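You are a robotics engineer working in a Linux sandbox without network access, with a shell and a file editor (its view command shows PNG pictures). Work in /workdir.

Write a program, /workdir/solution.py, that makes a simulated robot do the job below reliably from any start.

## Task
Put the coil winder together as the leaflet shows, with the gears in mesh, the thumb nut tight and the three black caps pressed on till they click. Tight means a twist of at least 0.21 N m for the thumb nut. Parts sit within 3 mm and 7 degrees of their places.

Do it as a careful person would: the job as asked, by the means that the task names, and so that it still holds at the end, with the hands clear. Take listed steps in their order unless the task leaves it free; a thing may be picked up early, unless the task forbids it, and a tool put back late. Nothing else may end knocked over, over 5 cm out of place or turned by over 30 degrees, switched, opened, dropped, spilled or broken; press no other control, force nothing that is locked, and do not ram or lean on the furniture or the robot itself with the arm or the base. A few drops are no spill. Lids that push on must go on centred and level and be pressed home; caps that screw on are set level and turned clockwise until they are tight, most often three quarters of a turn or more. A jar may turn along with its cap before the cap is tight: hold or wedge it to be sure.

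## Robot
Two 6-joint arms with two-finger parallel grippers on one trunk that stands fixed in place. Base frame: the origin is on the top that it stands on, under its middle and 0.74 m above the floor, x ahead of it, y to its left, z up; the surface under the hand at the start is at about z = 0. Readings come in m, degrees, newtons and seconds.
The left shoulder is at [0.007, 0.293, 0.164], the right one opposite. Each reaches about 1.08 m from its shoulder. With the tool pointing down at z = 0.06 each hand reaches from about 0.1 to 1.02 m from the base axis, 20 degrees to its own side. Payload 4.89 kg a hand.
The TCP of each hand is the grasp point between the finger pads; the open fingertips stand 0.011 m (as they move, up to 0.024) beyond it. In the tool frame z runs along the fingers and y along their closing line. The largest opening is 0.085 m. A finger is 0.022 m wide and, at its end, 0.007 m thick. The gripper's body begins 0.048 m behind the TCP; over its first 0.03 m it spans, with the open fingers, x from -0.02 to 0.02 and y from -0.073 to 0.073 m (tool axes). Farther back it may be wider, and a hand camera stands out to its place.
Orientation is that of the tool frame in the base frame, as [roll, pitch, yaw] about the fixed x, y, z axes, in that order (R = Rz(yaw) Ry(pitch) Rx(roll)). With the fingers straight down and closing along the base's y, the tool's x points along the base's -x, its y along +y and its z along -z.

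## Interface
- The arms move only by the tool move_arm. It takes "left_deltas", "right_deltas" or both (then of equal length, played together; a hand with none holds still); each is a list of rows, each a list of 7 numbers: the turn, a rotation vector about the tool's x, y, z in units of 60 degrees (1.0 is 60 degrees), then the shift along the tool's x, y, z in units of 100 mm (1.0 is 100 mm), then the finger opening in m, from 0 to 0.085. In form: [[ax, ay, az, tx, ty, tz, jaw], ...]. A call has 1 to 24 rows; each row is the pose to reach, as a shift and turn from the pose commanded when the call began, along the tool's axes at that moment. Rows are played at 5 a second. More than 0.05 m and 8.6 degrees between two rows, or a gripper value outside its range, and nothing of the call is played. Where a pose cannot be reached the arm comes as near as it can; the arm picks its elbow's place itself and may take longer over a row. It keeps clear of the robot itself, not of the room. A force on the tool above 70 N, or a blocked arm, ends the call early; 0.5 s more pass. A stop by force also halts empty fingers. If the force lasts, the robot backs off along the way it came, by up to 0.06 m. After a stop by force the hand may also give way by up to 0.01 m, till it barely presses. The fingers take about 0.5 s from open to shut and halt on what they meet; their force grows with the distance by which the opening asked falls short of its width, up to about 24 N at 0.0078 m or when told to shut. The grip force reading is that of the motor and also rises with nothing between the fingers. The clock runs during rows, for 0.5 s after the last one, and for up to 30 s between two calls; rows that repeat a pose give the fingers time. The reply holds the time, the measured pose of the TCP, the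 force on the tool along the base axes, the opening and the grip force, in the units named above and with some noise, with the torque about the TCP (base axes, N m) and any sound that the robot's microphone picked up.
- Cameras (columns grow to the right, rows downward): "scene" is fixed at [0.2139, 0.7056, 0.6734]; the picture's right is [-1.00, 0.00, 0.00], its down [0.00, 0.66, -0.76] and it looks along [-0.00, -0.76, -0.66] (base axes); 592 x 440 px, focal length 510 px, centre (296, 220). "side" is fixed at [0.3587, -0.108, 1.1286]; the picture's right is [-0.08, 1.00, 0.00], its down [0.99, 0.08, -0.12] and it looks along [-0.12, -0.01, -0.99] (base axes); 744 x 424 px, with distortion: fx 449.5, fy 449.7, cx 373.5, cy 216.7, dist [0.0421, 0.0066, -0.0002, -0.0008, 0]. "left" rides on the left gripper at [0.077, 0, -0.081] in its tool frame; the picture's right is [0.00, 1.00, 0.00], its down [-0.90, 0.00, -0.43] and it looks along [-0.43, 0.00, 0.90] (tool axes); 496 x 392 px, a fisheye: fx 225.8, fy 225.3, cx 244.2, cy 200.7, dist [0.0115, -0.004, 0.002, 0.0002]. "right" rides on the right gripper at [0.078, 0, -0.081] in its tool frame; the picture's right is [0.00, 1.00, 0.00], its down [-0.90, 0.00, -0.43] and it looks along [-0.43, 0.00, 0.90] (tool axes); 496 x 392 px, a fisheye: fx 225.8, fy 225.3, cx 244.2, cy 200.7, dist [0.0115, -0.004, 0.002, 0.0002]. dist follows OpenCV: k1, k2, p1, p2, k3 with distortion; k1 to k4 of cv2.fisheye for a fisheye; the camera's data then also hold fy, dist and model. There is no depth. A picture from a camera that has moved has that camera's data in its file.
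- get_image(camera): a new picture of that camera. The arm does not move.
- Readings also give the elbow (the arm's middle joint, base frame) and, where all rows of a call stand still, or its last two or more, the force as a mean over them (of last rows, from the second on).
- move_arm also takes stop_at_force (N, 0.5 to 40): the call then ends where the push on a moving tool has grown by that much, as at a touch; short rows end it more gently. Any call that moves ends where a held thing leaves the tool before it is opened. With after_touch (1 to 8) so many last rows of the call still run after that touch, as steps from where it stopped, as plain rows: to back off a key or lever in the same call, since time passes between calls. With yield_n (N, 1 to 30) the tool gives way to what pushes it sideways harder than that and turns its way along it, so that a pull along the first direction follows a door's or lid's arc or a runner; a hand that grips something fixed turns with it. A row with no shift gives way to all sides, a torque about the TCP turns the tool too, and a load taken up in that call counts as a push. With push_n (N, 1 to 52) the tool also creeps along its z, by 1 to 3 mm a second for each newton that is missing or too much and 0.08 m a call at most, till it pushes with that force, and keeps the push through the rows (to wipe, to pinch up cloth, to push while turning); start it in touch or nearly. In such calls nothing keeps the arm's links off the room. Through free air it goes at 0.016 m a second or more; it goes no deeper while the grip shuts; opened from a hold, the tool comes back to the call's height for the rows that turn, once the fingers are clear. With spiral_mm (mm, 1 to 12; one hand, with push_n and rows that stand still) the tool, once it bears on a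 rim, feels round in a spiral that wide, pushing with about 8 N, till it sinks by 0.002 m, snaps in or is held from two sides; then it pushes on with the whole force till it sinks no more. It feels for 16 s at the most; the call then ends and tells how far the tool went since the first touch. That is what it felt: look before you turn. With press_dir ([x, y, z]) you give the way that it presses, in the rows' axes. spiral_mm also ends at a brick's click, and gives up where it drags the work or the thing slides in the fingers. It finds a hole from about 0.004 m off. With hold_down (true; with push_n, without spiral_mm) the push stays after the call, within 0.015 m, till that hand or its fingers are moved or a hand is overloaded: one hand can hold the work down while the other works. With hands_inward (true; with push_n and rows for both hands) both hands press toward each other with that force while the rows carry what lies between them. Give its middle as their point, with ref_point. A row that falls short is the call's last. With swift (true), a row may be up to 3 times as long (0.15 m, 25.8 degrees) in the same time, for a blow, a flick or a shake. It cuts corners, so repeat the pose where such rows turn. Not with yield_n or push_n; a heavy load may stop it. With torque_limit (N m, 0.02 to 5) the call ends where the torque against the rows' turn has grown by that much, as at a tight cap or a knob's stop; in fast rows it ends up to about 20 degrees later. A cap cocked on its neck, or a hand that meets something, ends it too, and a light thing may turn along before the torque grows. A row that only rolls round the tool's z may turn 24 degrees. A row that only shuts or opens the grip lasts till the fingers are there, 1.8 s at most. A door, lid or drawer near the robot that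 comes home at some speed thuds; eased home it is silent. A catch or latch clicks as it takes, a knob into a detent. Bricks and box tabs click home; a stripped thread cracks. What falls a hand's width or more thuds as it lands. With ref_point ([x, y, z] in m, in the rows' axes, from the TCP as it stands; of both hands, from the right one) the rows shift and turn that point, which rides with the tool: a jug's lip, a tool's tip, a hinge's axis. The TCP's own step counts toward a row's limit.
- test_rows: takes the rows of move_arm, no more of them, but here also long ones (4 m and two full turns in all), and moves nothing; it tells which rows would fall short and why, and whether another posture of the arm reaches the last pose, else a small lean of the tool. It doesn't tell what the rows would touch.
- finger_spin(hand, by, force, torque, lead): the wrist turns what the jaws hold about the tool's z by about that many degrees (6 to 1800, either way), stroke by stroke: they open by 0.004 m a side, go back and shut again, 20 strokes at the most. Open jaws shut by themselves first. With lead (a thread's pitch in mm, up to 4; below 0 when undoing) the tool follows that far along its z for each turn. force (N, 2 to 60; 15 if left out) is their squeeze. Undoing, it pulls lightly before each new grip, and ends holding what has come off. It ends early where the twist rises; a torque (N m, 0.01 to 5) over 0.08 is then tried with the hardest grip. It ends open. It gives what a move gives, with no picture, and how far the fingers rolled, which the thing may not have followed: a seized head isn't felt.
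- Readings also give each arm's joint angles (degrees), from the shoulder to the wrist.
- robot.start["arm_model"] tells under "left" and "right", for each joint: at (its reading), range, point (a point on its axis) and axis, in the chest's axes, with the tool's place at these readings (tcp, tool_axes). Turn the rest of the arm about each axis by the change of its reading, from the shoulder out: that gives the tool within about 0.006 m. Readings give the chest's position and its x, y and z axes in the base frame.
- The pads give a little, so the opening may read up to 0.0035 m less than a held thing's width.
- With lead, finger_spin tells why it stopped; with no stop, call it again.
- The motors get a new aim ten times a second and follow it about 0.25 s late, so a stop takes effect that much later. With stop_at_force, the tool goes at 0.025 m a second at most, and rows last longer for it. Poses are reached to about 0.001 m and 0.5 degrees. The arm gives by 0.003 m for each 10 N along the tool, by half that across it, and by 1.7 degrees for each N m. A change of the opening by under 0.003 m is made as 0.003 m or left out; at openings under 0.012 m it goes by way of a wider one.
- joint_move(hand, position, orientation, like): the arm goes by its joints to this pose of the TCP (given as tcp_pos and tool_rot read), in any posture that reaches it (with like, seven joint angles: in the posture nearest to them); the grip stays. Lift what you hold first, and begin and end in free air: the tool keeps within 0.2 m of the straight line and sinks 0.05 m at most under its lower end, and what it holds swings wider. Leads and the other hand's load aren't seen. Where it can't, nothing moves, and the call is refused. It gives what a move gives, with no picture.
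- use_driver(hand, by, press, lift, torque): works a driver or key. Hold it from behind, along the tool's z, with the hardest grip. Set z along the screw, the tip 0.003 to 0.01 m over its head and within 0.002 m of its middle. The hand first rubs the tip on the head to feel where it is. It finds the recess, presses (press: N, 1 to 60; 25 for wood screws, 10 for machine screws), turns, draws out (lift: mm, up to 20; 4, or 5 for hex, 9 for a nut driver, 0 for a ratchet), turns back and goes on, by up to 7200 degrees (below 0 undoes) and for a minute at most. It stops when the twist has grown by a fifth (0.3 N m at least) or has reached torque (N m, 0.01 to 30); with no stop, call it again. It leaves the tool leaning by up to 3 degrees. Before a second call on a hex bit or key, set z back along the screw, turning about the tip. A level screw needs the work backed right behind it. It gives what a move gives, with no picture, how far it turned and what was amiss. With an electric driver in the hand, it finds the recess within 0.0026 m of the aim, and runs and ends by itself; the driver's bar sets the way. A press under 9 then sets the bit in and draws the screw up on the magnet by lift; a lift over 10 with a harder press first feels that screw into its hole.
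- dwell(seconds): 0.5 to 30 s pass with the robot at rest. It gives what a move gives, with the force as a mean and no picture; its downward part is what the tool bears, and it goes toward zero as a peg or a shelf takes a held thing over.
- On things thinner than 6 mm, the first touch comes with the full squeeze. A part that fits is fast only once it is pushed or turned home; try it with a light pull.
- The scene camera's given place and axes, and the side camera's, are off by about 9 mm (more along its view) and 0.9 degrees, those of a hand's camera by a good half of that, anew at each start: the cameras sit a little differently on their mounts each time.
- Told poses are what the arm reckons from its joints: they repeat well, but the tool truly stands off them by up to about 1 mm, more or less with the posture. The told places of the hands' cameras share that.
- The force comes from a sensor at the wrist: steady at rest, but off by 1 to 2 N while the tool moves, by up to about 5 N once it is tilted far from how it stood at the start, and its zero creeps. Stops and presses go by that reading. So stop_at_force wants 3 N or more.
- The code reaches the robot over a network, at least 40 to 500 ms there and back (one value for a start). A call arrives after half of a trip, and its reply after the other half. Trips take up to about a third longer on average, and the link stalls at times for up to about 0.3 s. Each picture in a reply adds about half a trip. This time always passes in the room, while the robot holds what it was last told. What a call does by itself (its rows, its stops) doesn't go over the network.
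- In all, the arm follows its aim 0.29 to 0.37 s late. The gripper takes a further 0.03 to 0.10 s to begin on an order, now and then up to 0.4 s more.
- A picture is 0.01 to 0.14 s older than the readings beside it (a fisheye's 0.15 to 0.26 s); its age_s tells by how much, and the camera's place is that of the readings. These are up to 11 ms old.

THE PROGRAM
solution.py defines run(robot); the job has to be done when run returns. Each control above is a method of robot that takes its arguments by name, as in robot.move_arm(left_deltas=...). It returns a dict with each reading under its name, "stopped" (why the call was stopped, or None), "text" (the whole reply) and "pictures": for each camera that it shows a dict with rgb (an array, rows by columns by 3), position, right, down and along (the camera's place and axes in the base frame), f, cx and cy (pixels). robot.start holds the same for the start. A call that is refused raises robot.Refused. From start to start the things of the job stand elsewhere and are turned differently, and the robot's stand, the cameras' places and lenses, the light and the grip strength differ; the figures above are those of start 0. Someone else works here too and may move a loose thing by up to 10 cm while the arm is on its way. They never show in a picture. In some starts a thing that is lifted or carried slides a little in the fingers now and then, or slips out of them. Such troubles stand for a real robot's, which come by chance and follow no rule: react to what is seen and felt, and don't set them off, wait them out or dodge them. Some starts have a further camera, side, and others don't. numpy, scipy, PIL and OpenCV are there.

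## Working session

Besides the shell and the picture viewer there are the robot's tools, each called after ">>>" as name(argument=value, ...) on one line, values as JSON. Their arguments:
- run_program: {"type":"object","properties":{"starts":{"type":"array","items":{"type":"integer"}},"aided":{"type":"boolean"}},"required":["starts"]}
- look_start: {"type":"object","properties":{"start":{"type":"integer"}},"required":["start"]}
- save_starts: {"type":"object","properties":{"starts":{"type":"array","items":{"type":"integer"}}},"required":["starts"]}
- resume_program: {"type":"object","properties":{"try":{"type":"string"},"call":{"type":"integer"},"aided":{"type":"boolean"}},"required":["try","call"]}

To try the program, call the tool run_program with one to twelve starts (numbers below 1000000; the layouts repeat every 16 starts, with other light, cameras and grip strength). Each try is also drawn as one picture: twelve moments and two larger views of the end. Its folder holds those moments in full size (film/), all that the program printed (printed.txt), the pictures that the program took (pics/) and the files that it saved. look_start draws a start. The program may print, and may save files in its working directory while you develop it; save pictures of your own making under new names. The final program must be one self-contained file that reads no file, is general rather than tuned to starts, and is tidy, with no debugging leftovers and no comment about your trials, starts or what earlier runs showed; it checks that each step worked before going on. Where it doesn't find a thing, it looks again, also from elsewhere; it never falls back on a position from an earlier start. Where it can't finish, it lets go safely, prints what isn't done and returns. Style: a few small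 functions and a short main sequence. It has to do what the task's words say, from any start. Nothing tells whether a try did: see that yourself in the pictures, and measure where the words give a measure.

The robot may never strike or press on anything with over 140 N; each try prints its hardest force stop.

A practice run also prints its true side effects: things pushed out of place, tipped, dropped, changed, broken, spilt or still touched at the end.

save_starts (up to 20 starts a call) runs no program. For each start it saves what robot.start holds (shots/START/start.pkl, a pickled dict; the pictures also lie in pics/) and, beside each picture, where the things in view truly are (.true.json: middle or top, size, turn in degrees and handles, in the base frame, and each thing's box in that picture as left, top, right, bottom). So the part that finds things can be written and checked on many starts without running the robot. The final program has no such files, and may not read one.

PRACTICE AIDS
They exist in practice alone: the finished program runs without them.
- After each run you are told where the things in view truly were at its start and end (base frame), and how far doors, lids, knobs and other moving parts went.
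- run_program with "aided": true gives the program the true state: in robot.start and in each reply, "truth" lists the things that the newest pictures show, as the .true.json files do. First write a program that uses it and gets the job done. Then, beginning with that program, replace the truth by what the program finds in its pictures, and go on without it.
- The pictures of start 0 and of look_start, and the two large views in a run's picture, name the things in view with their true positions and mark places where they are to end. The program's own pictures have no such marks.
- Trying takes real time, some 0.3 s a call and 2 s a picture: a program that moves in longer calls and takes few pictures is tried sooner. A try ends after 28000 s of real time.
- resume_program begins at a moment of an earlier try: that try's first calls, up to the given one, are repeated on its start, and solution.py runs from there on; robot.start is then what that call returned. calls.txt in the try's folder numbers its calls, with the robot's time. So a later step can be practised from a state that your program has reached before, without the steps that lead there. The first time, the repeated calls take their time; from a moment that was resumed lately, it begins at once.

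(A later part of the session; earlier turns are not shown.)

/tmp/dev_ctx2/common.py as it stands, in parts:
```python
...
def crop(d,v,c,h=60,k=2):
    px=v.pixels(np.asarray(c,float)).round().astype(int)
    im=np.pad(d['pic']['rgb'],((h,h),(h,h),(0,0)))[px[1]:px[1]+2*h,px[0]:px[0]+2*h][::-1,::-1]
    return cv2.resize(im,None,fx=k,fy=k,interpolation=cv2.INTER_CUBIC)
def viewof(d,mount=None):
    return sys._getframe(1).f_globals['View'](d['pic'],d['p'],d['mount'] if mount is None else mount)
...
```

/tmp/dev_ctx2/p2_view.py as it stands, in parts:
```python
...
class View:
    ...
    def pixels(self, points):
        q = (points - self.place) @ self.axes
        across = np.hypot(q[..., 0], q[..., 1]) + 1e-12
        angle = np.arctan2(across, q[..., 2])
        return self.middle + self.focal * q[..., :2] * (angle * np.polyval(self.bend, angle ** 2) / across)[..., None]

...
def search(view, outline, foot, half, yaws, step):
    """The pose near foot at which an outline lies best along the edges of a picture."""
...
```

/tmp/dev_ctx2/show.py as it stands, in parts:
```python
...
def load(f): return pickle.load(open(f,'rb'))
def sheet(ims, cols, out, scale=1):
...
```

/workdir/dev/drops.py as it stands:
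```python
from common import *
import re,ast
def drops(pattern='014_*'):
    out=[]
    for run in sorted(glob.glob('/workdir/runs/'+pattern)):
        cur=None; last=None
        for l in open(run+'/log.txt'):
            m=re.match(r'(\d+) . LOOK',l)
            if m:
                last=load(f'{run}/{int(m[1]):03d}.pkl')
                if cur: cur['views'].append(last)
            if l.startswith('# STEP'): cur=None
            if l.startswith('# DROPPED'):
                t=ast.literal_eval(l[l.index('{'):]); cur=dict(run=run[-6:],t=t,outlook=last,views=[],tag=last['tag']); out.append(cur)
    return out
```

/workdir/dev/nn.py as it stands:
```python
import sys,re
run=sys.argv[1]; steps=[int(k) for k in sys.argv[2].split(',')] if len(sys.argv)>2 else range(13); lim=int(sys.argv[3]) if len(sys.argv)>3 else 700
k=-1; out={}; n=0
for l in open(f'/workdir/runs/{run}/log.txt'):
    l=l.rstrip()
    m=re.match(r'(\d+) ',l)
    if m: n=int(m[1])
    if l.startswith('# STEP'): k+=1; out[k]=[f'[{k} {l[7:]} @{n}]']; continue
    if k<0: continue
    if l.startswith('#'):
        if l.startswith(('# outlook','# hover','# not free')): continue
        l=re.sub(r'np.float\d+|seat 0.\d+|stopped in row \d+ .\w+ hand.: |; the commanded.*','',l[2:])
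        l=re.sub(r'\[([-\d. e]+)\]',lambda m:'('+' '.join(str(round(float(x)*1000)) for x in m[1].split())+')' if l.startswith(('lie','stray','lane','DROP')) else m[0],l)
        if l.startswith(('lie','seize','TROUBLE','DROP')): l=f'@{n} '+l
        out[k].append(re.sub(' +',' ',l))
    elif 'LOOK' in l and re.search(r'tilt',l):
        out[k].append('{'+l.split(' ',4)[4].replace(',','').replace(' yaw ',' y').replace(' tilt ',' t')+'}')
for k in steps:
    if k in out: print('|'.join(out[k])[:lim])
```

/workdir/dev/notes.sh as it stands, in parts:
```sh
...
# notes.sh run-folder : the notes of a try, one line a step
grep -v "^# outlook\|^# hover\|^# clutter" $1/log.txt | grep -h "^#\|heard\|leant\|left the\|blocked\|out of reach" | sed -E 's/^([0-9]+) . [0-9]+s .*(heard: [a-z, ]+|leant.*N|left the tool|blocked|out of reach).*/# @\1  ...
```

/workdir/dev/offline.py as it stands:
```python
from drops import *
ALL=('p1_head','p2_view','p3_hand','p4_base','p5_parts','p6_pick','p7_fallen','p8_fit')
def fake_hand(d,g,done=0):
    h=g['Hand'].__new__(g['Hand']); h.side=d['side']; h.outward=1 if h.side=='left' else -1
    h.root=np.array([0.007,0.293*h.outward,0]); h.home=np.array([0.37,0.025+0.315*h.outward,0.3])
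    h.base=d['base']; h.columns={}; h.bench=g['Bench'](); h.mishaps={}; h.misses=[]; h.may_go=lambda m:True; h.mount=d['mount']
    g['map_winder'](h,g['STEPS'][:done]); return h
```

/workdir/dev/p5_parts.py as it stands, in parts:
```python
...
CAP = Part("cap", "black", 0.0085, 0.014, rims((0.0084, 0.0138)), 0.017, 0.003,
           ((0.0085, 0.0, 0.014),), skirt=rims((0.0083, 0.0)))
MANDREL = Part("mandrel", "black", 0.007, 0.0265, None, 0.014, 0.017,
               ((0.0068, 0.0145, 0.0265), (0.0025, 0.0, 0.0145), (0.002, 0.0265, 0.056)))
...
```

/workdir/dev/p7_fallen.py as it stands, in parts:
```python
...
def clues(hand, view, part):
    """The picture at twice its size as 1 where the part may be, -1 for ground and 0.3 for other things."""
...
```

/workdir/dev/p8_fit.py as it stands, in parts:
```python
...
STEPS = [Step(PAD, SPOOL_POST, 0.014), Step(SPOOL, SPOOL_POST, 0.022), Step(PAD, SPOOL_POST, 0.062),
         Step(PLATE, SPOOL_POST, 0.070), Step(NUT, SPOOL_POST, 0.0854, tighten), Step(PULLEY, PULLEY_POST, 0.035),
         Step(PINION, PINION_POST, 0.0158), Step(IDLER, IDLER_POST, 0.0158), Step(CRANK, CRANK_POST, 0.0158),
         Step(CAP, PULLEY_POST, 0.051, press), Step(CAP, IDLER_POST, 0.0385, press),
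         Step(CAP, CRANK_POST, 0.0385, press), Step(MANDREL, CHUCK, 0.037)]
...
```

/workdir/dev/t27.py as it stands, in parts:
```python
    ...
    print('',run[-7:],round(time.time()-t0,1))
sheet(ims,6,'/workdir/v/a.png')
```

```bash
cd /workdir/dev; for s in 10 7 12 3; do echo == $s; python nn.py 016_start$s 6,7,8 900; done
```

```text
== 10
[6 chuck pinion @1008]|lane (400 -275 0) 0 -0.138 0.02|{chuck pinion [400 -275 18] y-164.0 t0}|@1049 DROP chuck pinion (302 -6 135)|@1049 TROUBLE chuck pinion induced slip|{chuck pinion [369 -123 12] y1.0 t101; idler gear [138 -275 14] y-94.0 t0; crank gear [274 -273 23] y-94.0 t0; winding mandrel [381 -78 32] y-98.0 t4; push cap [209 -184 11] y-94.0 t0; push cap [200 -239 11] y-94.0 t0; push cap [274 -188 11] y-94.0 t0; mandrel holder [380 -79 9] y-98.0 t0}|on post [0 0] |{gear tray [210 -241 8] y-94.0 t0}|stray (367 -125 12) 0.82|@1084 lie (371 -115 13) tilt 97 to 93 merit 0.67|@1084 seize 93 8 slant -89 drawback 2.87|lane (400 -250 0) -15 -0.126 0.023|{chuck pinion [415 -251 12] y-106.0 t101}|@1117 lie (423 -253 12) tilt 100 to -13 merit 0.72|@1117 seize 167 16 slant 116 drawback 0.45|lane (400 -275 0) 0 -0.138 0.019|{chuck pinion [372 -276 12] y89.0 t101}|@1151 lie (366 -276 12) tilt
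[7 idler gear @2412]|{chuck pinion [353 -277 12] y110.0 t101}|lane (400 -275 0) 0 -0.138 0.02|{idler gear [399 -275 10] y-110.0 t0}|@2460 DROP idler gear (363 -183 135)|@2460 TROUBLE idler gear induced slip|{idler gear [381 -231 10] y-108.0 t0}|on post [0 0] |stray (382 -227 12) 1.0|@2495 lie (383 -230 5) tilt 6 to 39 merit 0.79|foot 0.0159 |{idler gear [277 34 26] y-34.0 t0}|on post [0.6154 0.0222] 
[8 crank gear @2514]|@2525 TROUBLE crank gear the fingers met something beside it|on post [0 0] |stray (290 -271 12) 0.94|@2561 lie (289 -275 8) tilt 10 to -171 merit 0.73|@2568 TROUBLE crank gear the fingers met something beside it|on post [0 0] |stray (288 -269 12) 0.93|@2604 lie (289 -275 8) tilt 9 to -166 merit 0.71|@2611 TROUBLE crank gear the fingers met something beside it|on post [0 0] |stray (289 -270 12) 0.93|@2647 lie (289 -274 9) tilt 9 to 179 merit 0.72|@2654 TROUBLE crank gear the fingers met something beside it|on post [0 0] |stray (289 -270 12) 0.94|@2690 lie (289 -274 8) tilt 9 to -180 merit 0.72|@2697 TROUBLE crank gear the fingers met something beside it|on post [0 0] |stray (288 -270 12) 0.95|@2733 lie (289 -274 8) tilt 10 to -178 merit 0.73|@2740 TROUBLE crank gear the fingers met something beside it|on post [0 0] |stray (290 -271 12) 0.94|@2776 lie (289 -274 8) tilt
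== 7
[6 chuck pinion @827]|lane (500 -275 0) 0 -0.054 0.019|{chuck pinion [501 -275 18] y-110.0 t0}|@868 DROP chuck pinion (348 -21 134)|@868 TROUBLE chuck pinion induced slip|{chuck pinion [371 -58 32] y-98.0 t0}|on post [0 0] |stray (372 -24 12) 0.95|@903 lie (370 -58 39) tilt 2 to -173 merit 0.33|@903 seize 127 0 slant -1 drawback 0.28|lane (500 -225 0) 0 -0.061 0.023|{chuck pinion [501 -225 18] y135.0 t0}|@933 lie (500 -225 25) tilt 1 to 39 merit 0.38|foot 0.0158 |{chuck pinion [327 14 34] y-159.0 t0}|on post [1. 0.0156] 
[7 idler gear @952]|lane (500 -225 0) 0 -0.061 0.019|{idler gear [501 -225 10] y-138.0 t0}|@992 DROP idler gear (421 -130 134)|@992 TROUBLE idler gear induced slip|{idler gear [456 -170 10] y-135.0 t0}|on post [0 0] |stray (453 -171 12) 0.94|@1027 lie (455 -170 5) tilt 5 to -14 merit 0.62|@1033 seize -14 0 slant -5 drawback 0.23|lane (500 -225 0) 0 -0.061 0.023|@1062 lie (500 -225 5) tilt 2 to 15 merit 0.61|foot 0.0439 |foot 0.0161|{idler gear [327 -17 26] y-54.0 t0}|on post [0.7692 0.0191] 
[8 crank gear @1082]|@1099 DROP crank gear (346 -223 134)|@1099 TROUBLE crank gear induced slip|{crank gear [352 -269 23] y-98.0 t0}|on post [0 0] |stray (351 -265 12) 0.92|@1135 lie (351 -268 9) tilt 6 to 28 merit 0.67|foot 0.016 |{idler gear [327 -16 26] y-56.0 t0; crank gear [327 -61 35] y-90.0 t0}|on post [0.5577 0.0146] 
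== 12
[6 chuck pinion @1397]|lane (400 -125 0) 30 -0.096 0.012|{chuck pinion [400 -124 18] y-67.0 t0}|@1438 DROP chuck pinion (303 -55 134)|@1438 TROUBLE chuck pinion induced slip|{chuck pinion [439 -144 12] y175.0 t101}|on post [0 0] |stray (439 -156 12) 0.84|@1473 lie (439 -150 12) tilt 101 to -92 merit 0.79|@1473 seize 88 -16 slant 85 drawback 0.29|lane (475 -200 0) -15 -0.08 0.019|{chuck pinion [475 -200 18] y95.0 t0}|@1506 lie (475 -200 25) tilt 1 to 160 merit 0.48|foot 0.0162 |{chuck pinion [277 -36 34] y157.0 t0}|on post [1. 0.0156] 
[7 idler gear @1525]|lane (400 -125 0) 30 -0.096 0.014|{idler gear [400 -125 10] y-23.0 t0}|@1566 DROP idler gear (307 -81 135)|@1566 TROUBLE idler gear induced slip|{idler gear [353 -101 10] y-16.0 t0}|on post [0 0] |stray (352 -100 12) 0.97|@1601 lie (353 -101 5) tilt 6 to 17 merit 0.77|@1609 TROUBLE idler gear the fingers met something beside it|on post [0 0] |stray (351 -102 12) 0.96|@1644 lie (353 -101 5) tilt 5 to 26 merit 0.74|@1652 TROUBLE idler gear the fingers met something beside it|on post [0 0] |stray (352 -103 12) 0.98|@1687 lie (353 -102 5) tilt 6 to -19 merit 0.76|foot 0.0437 |foot 0.0157|{idler gear [277 -67 26] y57.0 t0}|on post [0.7885 0.0225] 
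[8 crank gear @1707]|@1724 DROP crank gear (356 -252 135)|@1724 TROUBLE crank gear induced slip|lane (400 -125 0) 30 -0.096 0.016|{crank gear [381 -297 23] y-66.0 t0}|on post [0 0] |stray (381 -294 12) 0.94|@1765 lie (381 -296 9) tilt 9 to 71 merit 0.76|foot 0.016 |{crank gear [277 -111 35] y-88.0 t0}|on post [0.4615 0.0159] 
== 3
[6 chuck pinion @1644]|lane (450 -100 0) 0 -0.064 0.021|@1685 DROP chuck pinion (357 -13 134)|@1685 TROUBLE chuck pinion induced slip|on post [0 0] |stray (283 -55 12) 0.83|@1720 lie (283 -21 9) tilt 76 to -93 merit -0.02|stray (460 -47 12) 0.85|@1736 lie (463 -49 12) tilt 97 to 157 merit 0.72|@1736 seize -23 0 slant 97 drawback 0.27|lane (525 -250 0) 0 -0.028 0.019|@1768 lie (489 -249 12) tilt 99 to -180 merit 0.72|@1768 seize 0 0 slant 99 drawback 0.38|lane (525 -250 0) 0 -0.028 0.019|@1800 lie (488 -250 12) tilt 99 to -179 merit 0.7|@1800 seize 1 0 slant 99 drawback 0.36|lane (525 -250 0) 0 -0.028 0.019|@1832 lie (488 -250 12) tilt 100 to -179 merit 0.7|@1832 seize 1 0 slant 100 drawback 0.37|lane (525 -250 0) 0 -0.028 0.019|@1864 lie (488 -250 12) tilt 99 to 179 merit 0.71|@1864 seize -1 0 slant 99 drawback 0.35|lane (525 -250 0) 0 -0.028 0.019|@1896 lie (488 -250 12) tilt 99 to -179
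[7 idler gear @2431]|lane (525 -250 0) 0 -0.028 0.019|@2435 TROUBLE idler gear the arm was blocked (hand on something outside)|lane (525 -250 0) 0 -0.028 0.019|@2440 TROUBLE idler gear the arm was blocked (hand on something outside)|lane (525 -250 0) 0 -0.028 0.019|@2445 TROUBLE idler gear the arm was blocked (hand on something outside)|lane (525 -250 0) 0 -0.028 0.019|@2449 TROUBLE idler gear the arm was blocked (hand on something outside)|lane (525 -250 0) 0 -0.028 0.019|@2454 TROUBLE idler gear the arm was blocked (hand on something outside)|lane (525 -250 0) 0 -0.028 0.019|@2459 TROUBLE idler gear the arm was blocked (hand on something outside)|lane (525 -250 0) 0 -0.028 0.019|@2464 TROUBLE idler gear the arm was blocked (hand on something outside)|lane (525 -250 0) 0 -0.028 0.019|@2469 TROUBLE idler gear the arm was blocked (hand on something outside)|lane (525 -250 0) 0 -0.028 0.01
[8 crank gear @2488]|lane (525 -250 0) 0 -0.028 0.019|@2493 TROUBLE crank gear the arm was blocked (hand on something outside)|lane (525 -250 0) 0 -0.028 0.019|@2498 TROUBLE crank gear the arm was blocked (hand on something outside)|lane (525 -250 0) 0 -0.028 0.019|@2502 TROUBLE crank gear the arm was blocked (hand on something outside)|lane (525 -250 0) 0 -0.028 0.019|@2507 TROUBLE crank gear the arm was blocked (hand on something outside)|lane (525 -250 0) 0 -0.028 0.019|@2511 TROUBLE crank gear the arm was blocked (hand on something outside)|lane (525 -250 0) 0 -0.028 0.019|@2516 TROUBLE crank gear the arm was blocked (hand on something outside)|lane (525 -250 0) 0 -0.028 0.019|@2520 TROUBLE crank gear the arm was blocked (hand on something outside)|lane (525 -250 0) 0 -0.028 0.019|@2525 TROUBLE crank gear the arm was blocked (hand on something outside)|lane (525 -250 0) 0 -0.028 0.01
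```

```bash
cd /workdir/dev; show(){ awk -v a=$2 -v b=$3 '/^[0-9]/{n=$1} n>=a && n<=b' ../runs/$1/log.txt | grep -v "^# outlook" | sed -E 's/np.float64//g; s/; the commanded.*//' | cut -c1-${4:-190}; echo; }; declare -f show > show.sh; show 016_start12 1606 1609; show 016_start12 1247 1250;  show 016_start3 400 403; show 016_start10 2521 2525; show 016_start3 2432 2435; grep -n "blocked" ../runs/016_start12/log.txt | head -1 | cut -c1-220;  grep -n "blocked" ../runs/016_start3/log.txt | head -1 | cut -c1-220; grep -h "70 N\|force on the tool" ../runs/016_start{3,10}/log.txt | head -3 | cut -c1-240
```

```text
1606 r LOOK hover<take_upright 
# hover [([0.3518, -0.1021, 0.0], (0.84)), ([0.2789, -0.1661, 0.0], (0.19))]
1608 r 2783s take<take_upright  p=[ 351.5 -101.4   80. ] y=47.3 t=0.1 F=[0.7, 0.2, -0.5] Tz=0.03 w=33.6 g=0.1 
1609 r 2786s take<take_upright {'stop_at_force': 5} p=[ 352.6 -102.    37.3] y=47.3 t=0.1 F=[1.3, -0.3, 0.1] Tz=0.01 w=33.6 g=0.1 stopped in row 3 (right hand): FORCE
# TROUBLE idler gear the fingers met something beside it

1247 l LOOK hover<take_upright 
# hover [([0.3567, -0.0204, -0.0], (0.91))]
1249 l 2209s take<take_upright  p=[357.3 -20.1  68.5] y=-41.2 t=0.0 F=[1.8, -0.5, 0.4] Tz=-0.01 w=48.0 g=0.1 
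1250 l 2211s take<take_upright {'stop_at_force': 5} p=[356.3 -20.7  35.1] y=-41.0 t=0.4 F=[2.2, 0.1, 1.6] Tz=-0.01 w=47.6 g=0.1 stopped in row 2 (left hand): FORCE
# TROUBLE guide pulley the fingers met something beside it

400 l LOOK hover<take_upright 
# hover [([0.4053, 0.1871, 0.0], (0.86))]
402 l 660s take<take_upright  p=[405.2 187.   69.3] y=-33.6 t=0.2 F=[0.9, -0.1, 0.4] Tz=0.02 w=46.4 g=0.0 
403 l 662s take<take_upright {'stop_at_force': 5} p=[405.7 187.1  29.2] y=-34.0 t=0.2 F=[-0.3, 0.3, 0.7] Tz=0.0 w=46.4 g=0.2 stopped in row 3 (left hand): FORCE
# TROUBLE pressure plate the fingers met something beside it

2521 r 7973s travel<hover  p=[ 288.7 -274.   134.5] y=32.6 t=0.1 F=[0.9, -1.1, 0.0] Tz=-0.05 w=85.3 g=0.2 
2522 r 7974s travel<hover  p=[ 288.2 -274.3   86.3] y=32.6 t=0.1 F=[0.5, -1.1, 0.7] Tz=-0.07 w=85.3 g=0.1 
2523 r LOOK hover<take_upright 
# hover [([0.2885, -0.2744, 0.004], (0.61)), ([0.365, -0.2816, 0.004], (0.15))]
2524 r 7978s take<take_upright  p=[ 288.3 -274.1   69.5] y=96.1 t=0.1 F=[0.2, -0.8, 0.7] Tz=-0.05 w=70.5 g=0.0 
2525 r 7980s take<take_upright {'stop_at_force': 5} p=[ 288.6 -274.4   32.4] y=96.6 t=0.1 F=[0.4, -1.5, 0.5] Tz=-0.08 w=70.5 g=0.1 stopped in row 3 (right hand): FORCE
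# TROUBLE crank gear the fingers met something beside it

2432 r 4196s back_out<put_down  p=[ 522.8 -250.1  136.6] y=0.0 t=0.2 F=[-0.3, 0.6, -1.0] Tz=0.02 w=18.1 g=28.9 hardest press of base, trunk or arm so far: 40 N 
# lane [ 0.525 -0.25   0.   ] 0 -0.028 0.019
2434 r 4199s travel<carry  p=[ 535.4 -249.3  134.4] y=0.0 t=0.2 F=[-0.2, 0.3, -1.2] Tz=0.01 w=18.1 g=28.7 hardest press of base, trunk or arm so far: 40 N 
2435 r 4202s travel<carry  p=[ 520.9 -250.   140.2] y=-0.1 t=58.1 F=[0.8, 1.7, -0.4] Tz=0.23 w=18.1 g=28.9 the right wrist leant on something, up to 65 N hardest press of base, trunk or arm 
# TROUBLE idler gear stopped in row 9 (right hand): the arm was blocked (hand on something outside)

1899:1890 r 3272s travel<carry  p=[ 487.2 -203.2  138.8] y=-14.9 t=59.9 F=[1.2, 0.1, 2.0] Tz=0.08 w=15.6 g=31.7 the right wrist leant on something, up to 74 N hardest press of base, trunk or arm so far: 74 N  stopped in 
2469:2426 r 4184s travel<carry  p=[ 521.2 -250.3  138.3] y=-0.3 t=57.8 F=[0.6, 1.8, -1.1] Tz=0.26 w=18.1 g=28.9 the right wrist leant on something, up to 53 N hardest press of base, trunk or arm so far: 40 N  stopped in 
2992 r 5222s grip<close_on  p=[380.   23.6  39.4] y=176.3 t=0.4 F=[-0.1, 0.1, -0.7] Tz=0.03 w=10.8 g=0.1 hardest press of base, trunk or arm so far: 69 N  stopped in row 1 (right hand): the force on the tool passed its limit at 70 N (the re
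4342 r 11397s touch<put_down {'stop_at_force': 4} p=[ 407.  -274.5   61.2] y=-0.4 t=63.0 F=[1.3, 2.2, 11.7] Tz=0.1 w=11.7 g=24.5  stopped in row 3 (right hand): the force on the tool passed its limit at 74 N (the readings are from after the
```

```bash
cd /workdir/dev; for s in 10 7 12 3; do echo == $s; python nn.py 016_start$s 9,12 1000; done
```

```text
== 10
[9 cap @2998]|{gear tray [212 -241 8] y-94.0 t0}|lane (400 -275 0) 0 -0.138 0.019|{push cap [400 -275 7] y-101.0 t0}|@3042 DROP cap (273 72 134)|@3042 TROUBLE cap induced slip|lane (400 -250 0) -15 -0.126 0.023|{push cap [348 -7 8] y-107.0 t90}|on post 0.29|stray (346 -9 12) 0.99|bore [ 0.9 -0.2 0.3] [0.9]|bore [-0.9 0.2 -0.3] []|@3082 lie (350 -7 8) tilt 107 to 167 merit 0.57|@3082 seize 2 -16 slant 92 drawback 0.45|lane (400 -275 0) 0 -0.138 0.019|{push cap [399 -275 7] y-158.0 t0}|bore [-0.7 0.5 -0.6] []|bore [ 0.7 -0.5 0.6] [0.13]|@3117 lie (400 -276 8) tilt 57 to -36 merit 0.63|@3117 seize 144 0 slant 57 drawback 0.23|lane (400 -275 0) 0 -0.138 0.02|{push cap [404 -277 8] y83.0 t90}|bore [0.1 0.9 0.5] [0.11]|bore [-0.1 -0.9 -0.5] []|@3150 lie (405 -277 8) tilt 60 to 83 merit 0.61|@3150 seize 83 32 slant -28 drawback 0.35|lane (400 -250 0) -15 -0.126 0.023|{push cap [401 -250 8] y-15.0 t90}|bore [ 0.7 -0.5 0.5] [0.23]|bore [-0.7 0.5 -0.5] []|@3188 lie (402 -250 8) tilt 121 to 148 m
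[12 mandrel @5638]|{chuck pinion [361 -341 12] y155.0 t101; crank gear [399 -315 8] y-45.0 t145}|stray (233 50 12) 0.84|@5683 lie (233 20 13) tilt 88 to 84 merit 0.38|@5683 seize 84 0 slant -88 drawback 1.59|@5695 TROUBLE mandrel the fingers did not get hold of it|on post 0.0|stray (232 -9 12) 0.83|{push cap [370 -270 8] y177.0 t92; gear tray [386 -141 47] y-177.0 t18}|{push cap [370 -270 8] y178.0 t91; gear tray [387 -141 46] y-177.0 t18}|@5730 lie (233 6 14) tilt 85 to 92 merit 0.48|@5730 seize 92 44 slant -41 drawback 1.66|@5745 TROUBLE mandrel the fingers did not get hold of it|on post 0.0|stray (232 48 12) 0.83|@5781 lie (237 19 19) tilt 94 to 93 merit 0.21|stray (233 -9 12) 0.82|{push cap [370 -271 8] y178.0 t93}|@5797 lie (233 7 14) tilt 75 to 87 merit 0.59|@5797 seize 117 32 slant -41 drawback 2.59|@5819 TROUBLE mandrel the fingers did not get hold of it|on post 0.0|stray (232 -9 12) 0.84|@5855 lie (233 7 14) tilt 80 to 90 merit 0.52|@5855 seize 90 44 slant -36 drawback 2.63|@5
== 7
[9 cap @1157]|@1175 DROP cap (311 30 136)|@1175 TROUBLE cap induced slip|{push cap [210 -76 7] y-30.0 t180; gear tray [294 -252 8] y-97.0 t0}|on post 0.44|stray (322 92 12) 0.75|bore [-0.7 0.3 0.6] [0.01 0.07]|bore [ 0.7 -0.3 -0.6] []|@1210 lie (339 72 31) tilt 52 to 160 merit 0.19|stray (348 2 12) 0.68|bore [ 0.3 0.9 -0.3] []|bore [-0.3 -0.9 0.3] [-0.01 0.02]|@1226 lie (360 -18 16) tilt 71 to -111 merit 0.16|stray (296 -194 12) 1.0|bore [-0. -0. -1.] []|bore [0. 0. 1.] [-0.01 -0.02 -0.04]|@1242 lie (295 -197 8) tilt 2 to 67 merit 0.9|foot 0.0564 |foot 0.0511|{push cap [305 66 58] y-51.0 t0}|on post 1.0|cap top off -0.0001|cap top off -0.0016 1
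[12 mandrel @4151]|@4169 DROP mandrel (411 -39 135)|@4169 TROUBLE mandrel induced slip|{winding mandrel [420 -21 7] y-142.0 t90; mandrel holder [476 -78 9] y-59.0 t0}|on post 0.0|stray (349 -34 12) 0.88|@4204 lie (343 -37 4) tilt 77 to 152 merit 0.29|stray (282 -51 12) 0.91|@4220 lie (281 -43 14) tilt 77 to 87 merit 0.56|@4220 seize 87 0 slant -77 drawback 1.59|@4233 TROUBLE mandrel the fingers did not get hold of it|on post 0.0|stray (280 -55 12) 0.83|@4268 lie (281 -44 14) tilt 88 to 94 merit 0.54|@4268 seize 94 44 slant -44 drawback 2.68|@4289 TROUBLE mandrel the fingers did not get hold of it|on post 0.0|stray (281 -3 12) 0.85|@4325 lie (282 -34 12) tilt 88 to 90 merit 0.35|@4325 seize 90 0 slant -88 drawback 2.59|@4343 TROUBLE mandrel the fingers did not get hold of it|on post 0.0|stray (280 -53 12) 0.85|@4378 lie (281 -28 14) tilt 93 to -88 merit 0.5|@4378 seize 62 0 slant 94 drawback 2.33|@4385 TROUBLE mandrel the fingers did not get hold of it|on post 0.0|stray (281 -51 12) 0.8
== 12
[9 cap @1787]|@1805 DROP cap (275 -36 135)|@1805 TROUBLE cap induced slip|lane (400 -125 0) 30 -0.096 0.016|{push cap [344 -78 8] y15.0 t90}|on post 0.36|stray (340 -79 12) 0.95|bore [-0.3 0.9 0.2] [0.17]|bore [ 0.3 -0.9 -0.2] []|@1845 lie (344 -78 7) tilt 81 to 109 merit 0.76|@1845 seize 184 32 slant -27 drawback 0.56|lane (400 -125 0) 30 -0.096 0.016|{push cap [401 -124 8] y-151.0 t90}|bore [ 0.5 -0.9 -0.2] []|bore [-0.5 0.9 0.2] [0.64]|@1877 lie (401 -124 7) tilt 102 to -61 merit 0.69|@1877 seize 119 -16 slant 86 drawback 0.29|lane (475 -200 0) -15 -0.08 0.019|@1890 TROUBLE cap the arm was blocked (hand on something outside)|lane (475 -200 0) -15 -0.08 0.019|@1896 TROUBLE cap the arm was blocked (hand on something outside)|lane (475 -200 0) -15 -0.08 0.019|@1901 TROUBLE cap the arm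 was blocked (hand on something outside)|lane (475 -200 0) -15 -0.08 0.019|@1906 TROUBLE cap the arm was blocked (hand on something outside)|lane (475 -200 0) -15 -0.08 0.019|@1911 TROUBLE cap the arm was 
[12 mandrel @2053]|lane (475 -200 0) -15 -0.08 0.019|@2058 TROUBLE mandrel the arm was blocked (hand on something outside)|lane (475 -200 0) -15 -0.08 0.019|@2063 TROUBLE mandrel the arm was blocked (hand on something outside)|lane (475 -200 0) -15 -0.08 0.019|@2068 TROUBLE mandrel the arm was blocked (hand on something outside)|lane (475 -200 0) -15 -0.08 0.019|@2073 TROUBLE mandrel the arm was blocked (hand on something outside)|lane (475 -200 0) -15 -0.08 0.019|@2077 TROUBLE mandrel the arm was blocked (hand on something outside)|lane (475 -200 0) -15 -0.08 0.019|@2081 TROUBLE mandrel the arm was blocked (hand on something outside)|lane (475 -200 0) -15 -0.08 0.019|@2086 TROUBLE mandrel the arm was blocked (hand on something outside)|lane (475 -200 0) -15 -0.08 0.019|@2091 TROUBLE mandrel the arm was blocked (hand on something outside)|lane (475 -200 0) -15 -0.08 0.019|@2095 TROUBLE mandrel the arm was blocked (hand on something outside)|lane (475 -200 0) -15 -0.08 0.019|@2099 TROUB
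== 3
[9 cap @2543]|lane (525 -250 0) 0 -0.028 0.019|@2547 TROUBLE cap the arm was blocked (hand on something outside)|lane (525 -250 0) 0 -0.028 0.019|@2552 TROUBLE cap the arm was blocked (hand on something outside)|lane (525 -250 0) 0 -0.028 0.019|@2556 TROUBLE cap the arm was blocked (hand on something outside)|lane (525 -250 0) 0 -0.028 0.019|@2560 TROUBLE cap the arm was blocked (hand on something outside)|lane (525 -250 0) 0 -0.028 0.019|@2565 TROUBLE cap the arm was blocked (hand on something outside)|@2566 TROUBLE cap the held thing left the tool|on post 0.4|stray (373 -231 12) 1.0|bore [-0. 0. 1.] [ 0.01 -0.04 -0.03]|bore [ 0. -0. -1.] []|@2602 lie (374 -234 8) tilt 2 to 94 merit 0.83|@2616 DROP cap (352 -147 135)|@2616 TROUBLE cap induced slip|on post 0.39|stray (312 -255 12) 0.95|bore [-0. -0. -1.] []|bore [0. 0. 1.] [ 0.03 -0. -0.04]|@2651 lie (314 -258 8) tilt 3 to 54 merit 0.87|foot 0.0572 |foot 0.0504|on post 1.0|cap top off 0.0005|cap top off -0.0012 1
[12 mandrel @2933]|@2950 DROP mandrel (350 16 134)|@2950 TROUBLE mandrel induced slip|on post 0.0|stray (388 26 12) 0.89|@2985 lie (376 24 13) tilt 111 to -4 merit 0.44|@2985 seize 176 0 slant 111 drawback 1.49|lane (450 -125 0) 0 -0.077 0.019|@3019 lie (411 -125 6) tilt 88 to -1 merit 0.5|@3019 seize 179 -16 slant 72 drawback 0.3|foot 0.035 |on post 0.0|stray (348 40 12) 0.86|@3073 lie (347 44 22) tilt 97 to 98 merit 0.22|stray (283 -2 12) 0.82|@3089 lie (282 -31 13) tilt 87 to 86 merit 0.51|@3089 seize 86 0 slant -87 drawback 1.55|@3100 TROUBLE mandrel the fingers did not get hold of it|on post 0.0|stray (279 -39 12) 0.81|@3135 lie (282 -34 14) tilt 86 to 88 merit 0.43|@3135 seize 88 0 slant -86 drawback 2.54|@3153 TROUBLE mandrel the fingers did not get hold of it|on post 0.21|stray (281 -43 12) 0.82|@3188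 lie (282 -29 14) tilt 92 to -89 merit 0.49|@3188 seize 121 -16 slant 76 drawback 2.53|@3195 TROUBLE mandrel the fingers did not get hold of it|on post 0.47|stray (280 -42 12) 0.82
```

```bash
cd /workdir/dev; cat > cases.py <<'EOF'
from offline import *
import re
NAMES={'spool':'wire spool','cap':'push cap','mandrel':'winding mandrel'}
def cases(pattern='016_start*'):
    """every examine of the runs: its views, and the nearest true part"""
    out=[]
    for run in sorted(glob.glob('/workdir/runs/'+pattern)):
        group=[]; k=-1; known={}
        for l in open(run+'/log.txt'):
            if l.startswith('# STEP'): k+=1
            m=re.match(r'(\d+) . LOOK views_round',l)
            if m: group.append(f'{run}/{int(m[1]):03d}.pkl')
            elif l.startswith('# stray'): group=[]
            elif l.startswith('# lie'):
                c=np.array([float(x) for x in re.search(r'\[(.*?)\]',l)[1].split()])
                out.append(dict(run=run.split('/')[-1],k=k,files=group[-3:],c=c,n=int(group[-1][-8:-4].lstrip('/')))); group=[]
    return out
def true_of(C,ds):
    ts=[t for d in ds for t in d['truth'] or [] if t['name']==NAMES.get(d['tag'],d['tag'])]
    t=min(ts,key=lambda t:np.hypot(*(t['centre'][:2]-C['c'][:2])),default=None)
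    return t if t and np.hypot(*(t['centre'][:2]-C['c'][:2]))<0.025 else None
EOF
cat > t28.py <<'EOF'
from cases import *
use(*ALL)
def note(*a): pass
rows=[]
want={('016_start10',448),('016_start7',336),('016_start10',3082),('016_start10',3117),('016_start10',3150),('016_start12',1845),('016_start3',3019)}
for C in cases():
    if not any(C['run']==r and abs(C['n']-n)<3 for r,n in want): continue
    ds=[load(f) for f in C['files']]; part=STEPS[C['k']].part
    views=[viewof(d) for d in ds]; h=fake_hand(ds[0],globals(),C['k']); ims=[]
    for d,v in zip(ds,views):
        m=clues(h,v,part)
        ims.append(np.clip(crop(d,v,C['c'],h=45,k=2)*(2.0 if part in (CAP,MANDREL) else 1),0,255).astype(np.uint8))
        px=(2*v.pixels(C['c'])).round().astype(int)
        c=np.pad(m,90)[px[1]:px[1]+180,px[0]:px[0]+180][::-1,::-1]
        ims.append(np.repeat(((c+1)*127).astype(np.uint8)[...,None],3,2))
    rows.append(np.hstack(ims)); print(C['run'],C['n'],part.name,[round(d['p'][2],3) for d in ds])
sheet(rows,1,'/workdir/v/a.png')
EOF
python t28.py
```

```text
016_start10 448 thumb nut [np.float64(0.065), np.float64(0.065), np.float64(0.065)]
016_start10 3082 cap [np.float64(0.065), np.float64(0.089), np.float64(0.09)]
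016_start10 3117 cap [np.float64(0.065), np.float64(0.065), np.float64(0.065)]
016_start10 3150 cap [np.float64(0.066), np.float64(0.066), np.float64(0.065)]
016_start12 1845 cap [np.float64(0.065), np.float64(0.066), np.float64(0.064)]
016_start3 3019 mandrel [np.float64(0.065), np.float64(0.065), np.float64(0.065)]
016_start7 336 pressure plate [np.float64(0.065), np.float64(0.065), np.float64(0.065)]
```

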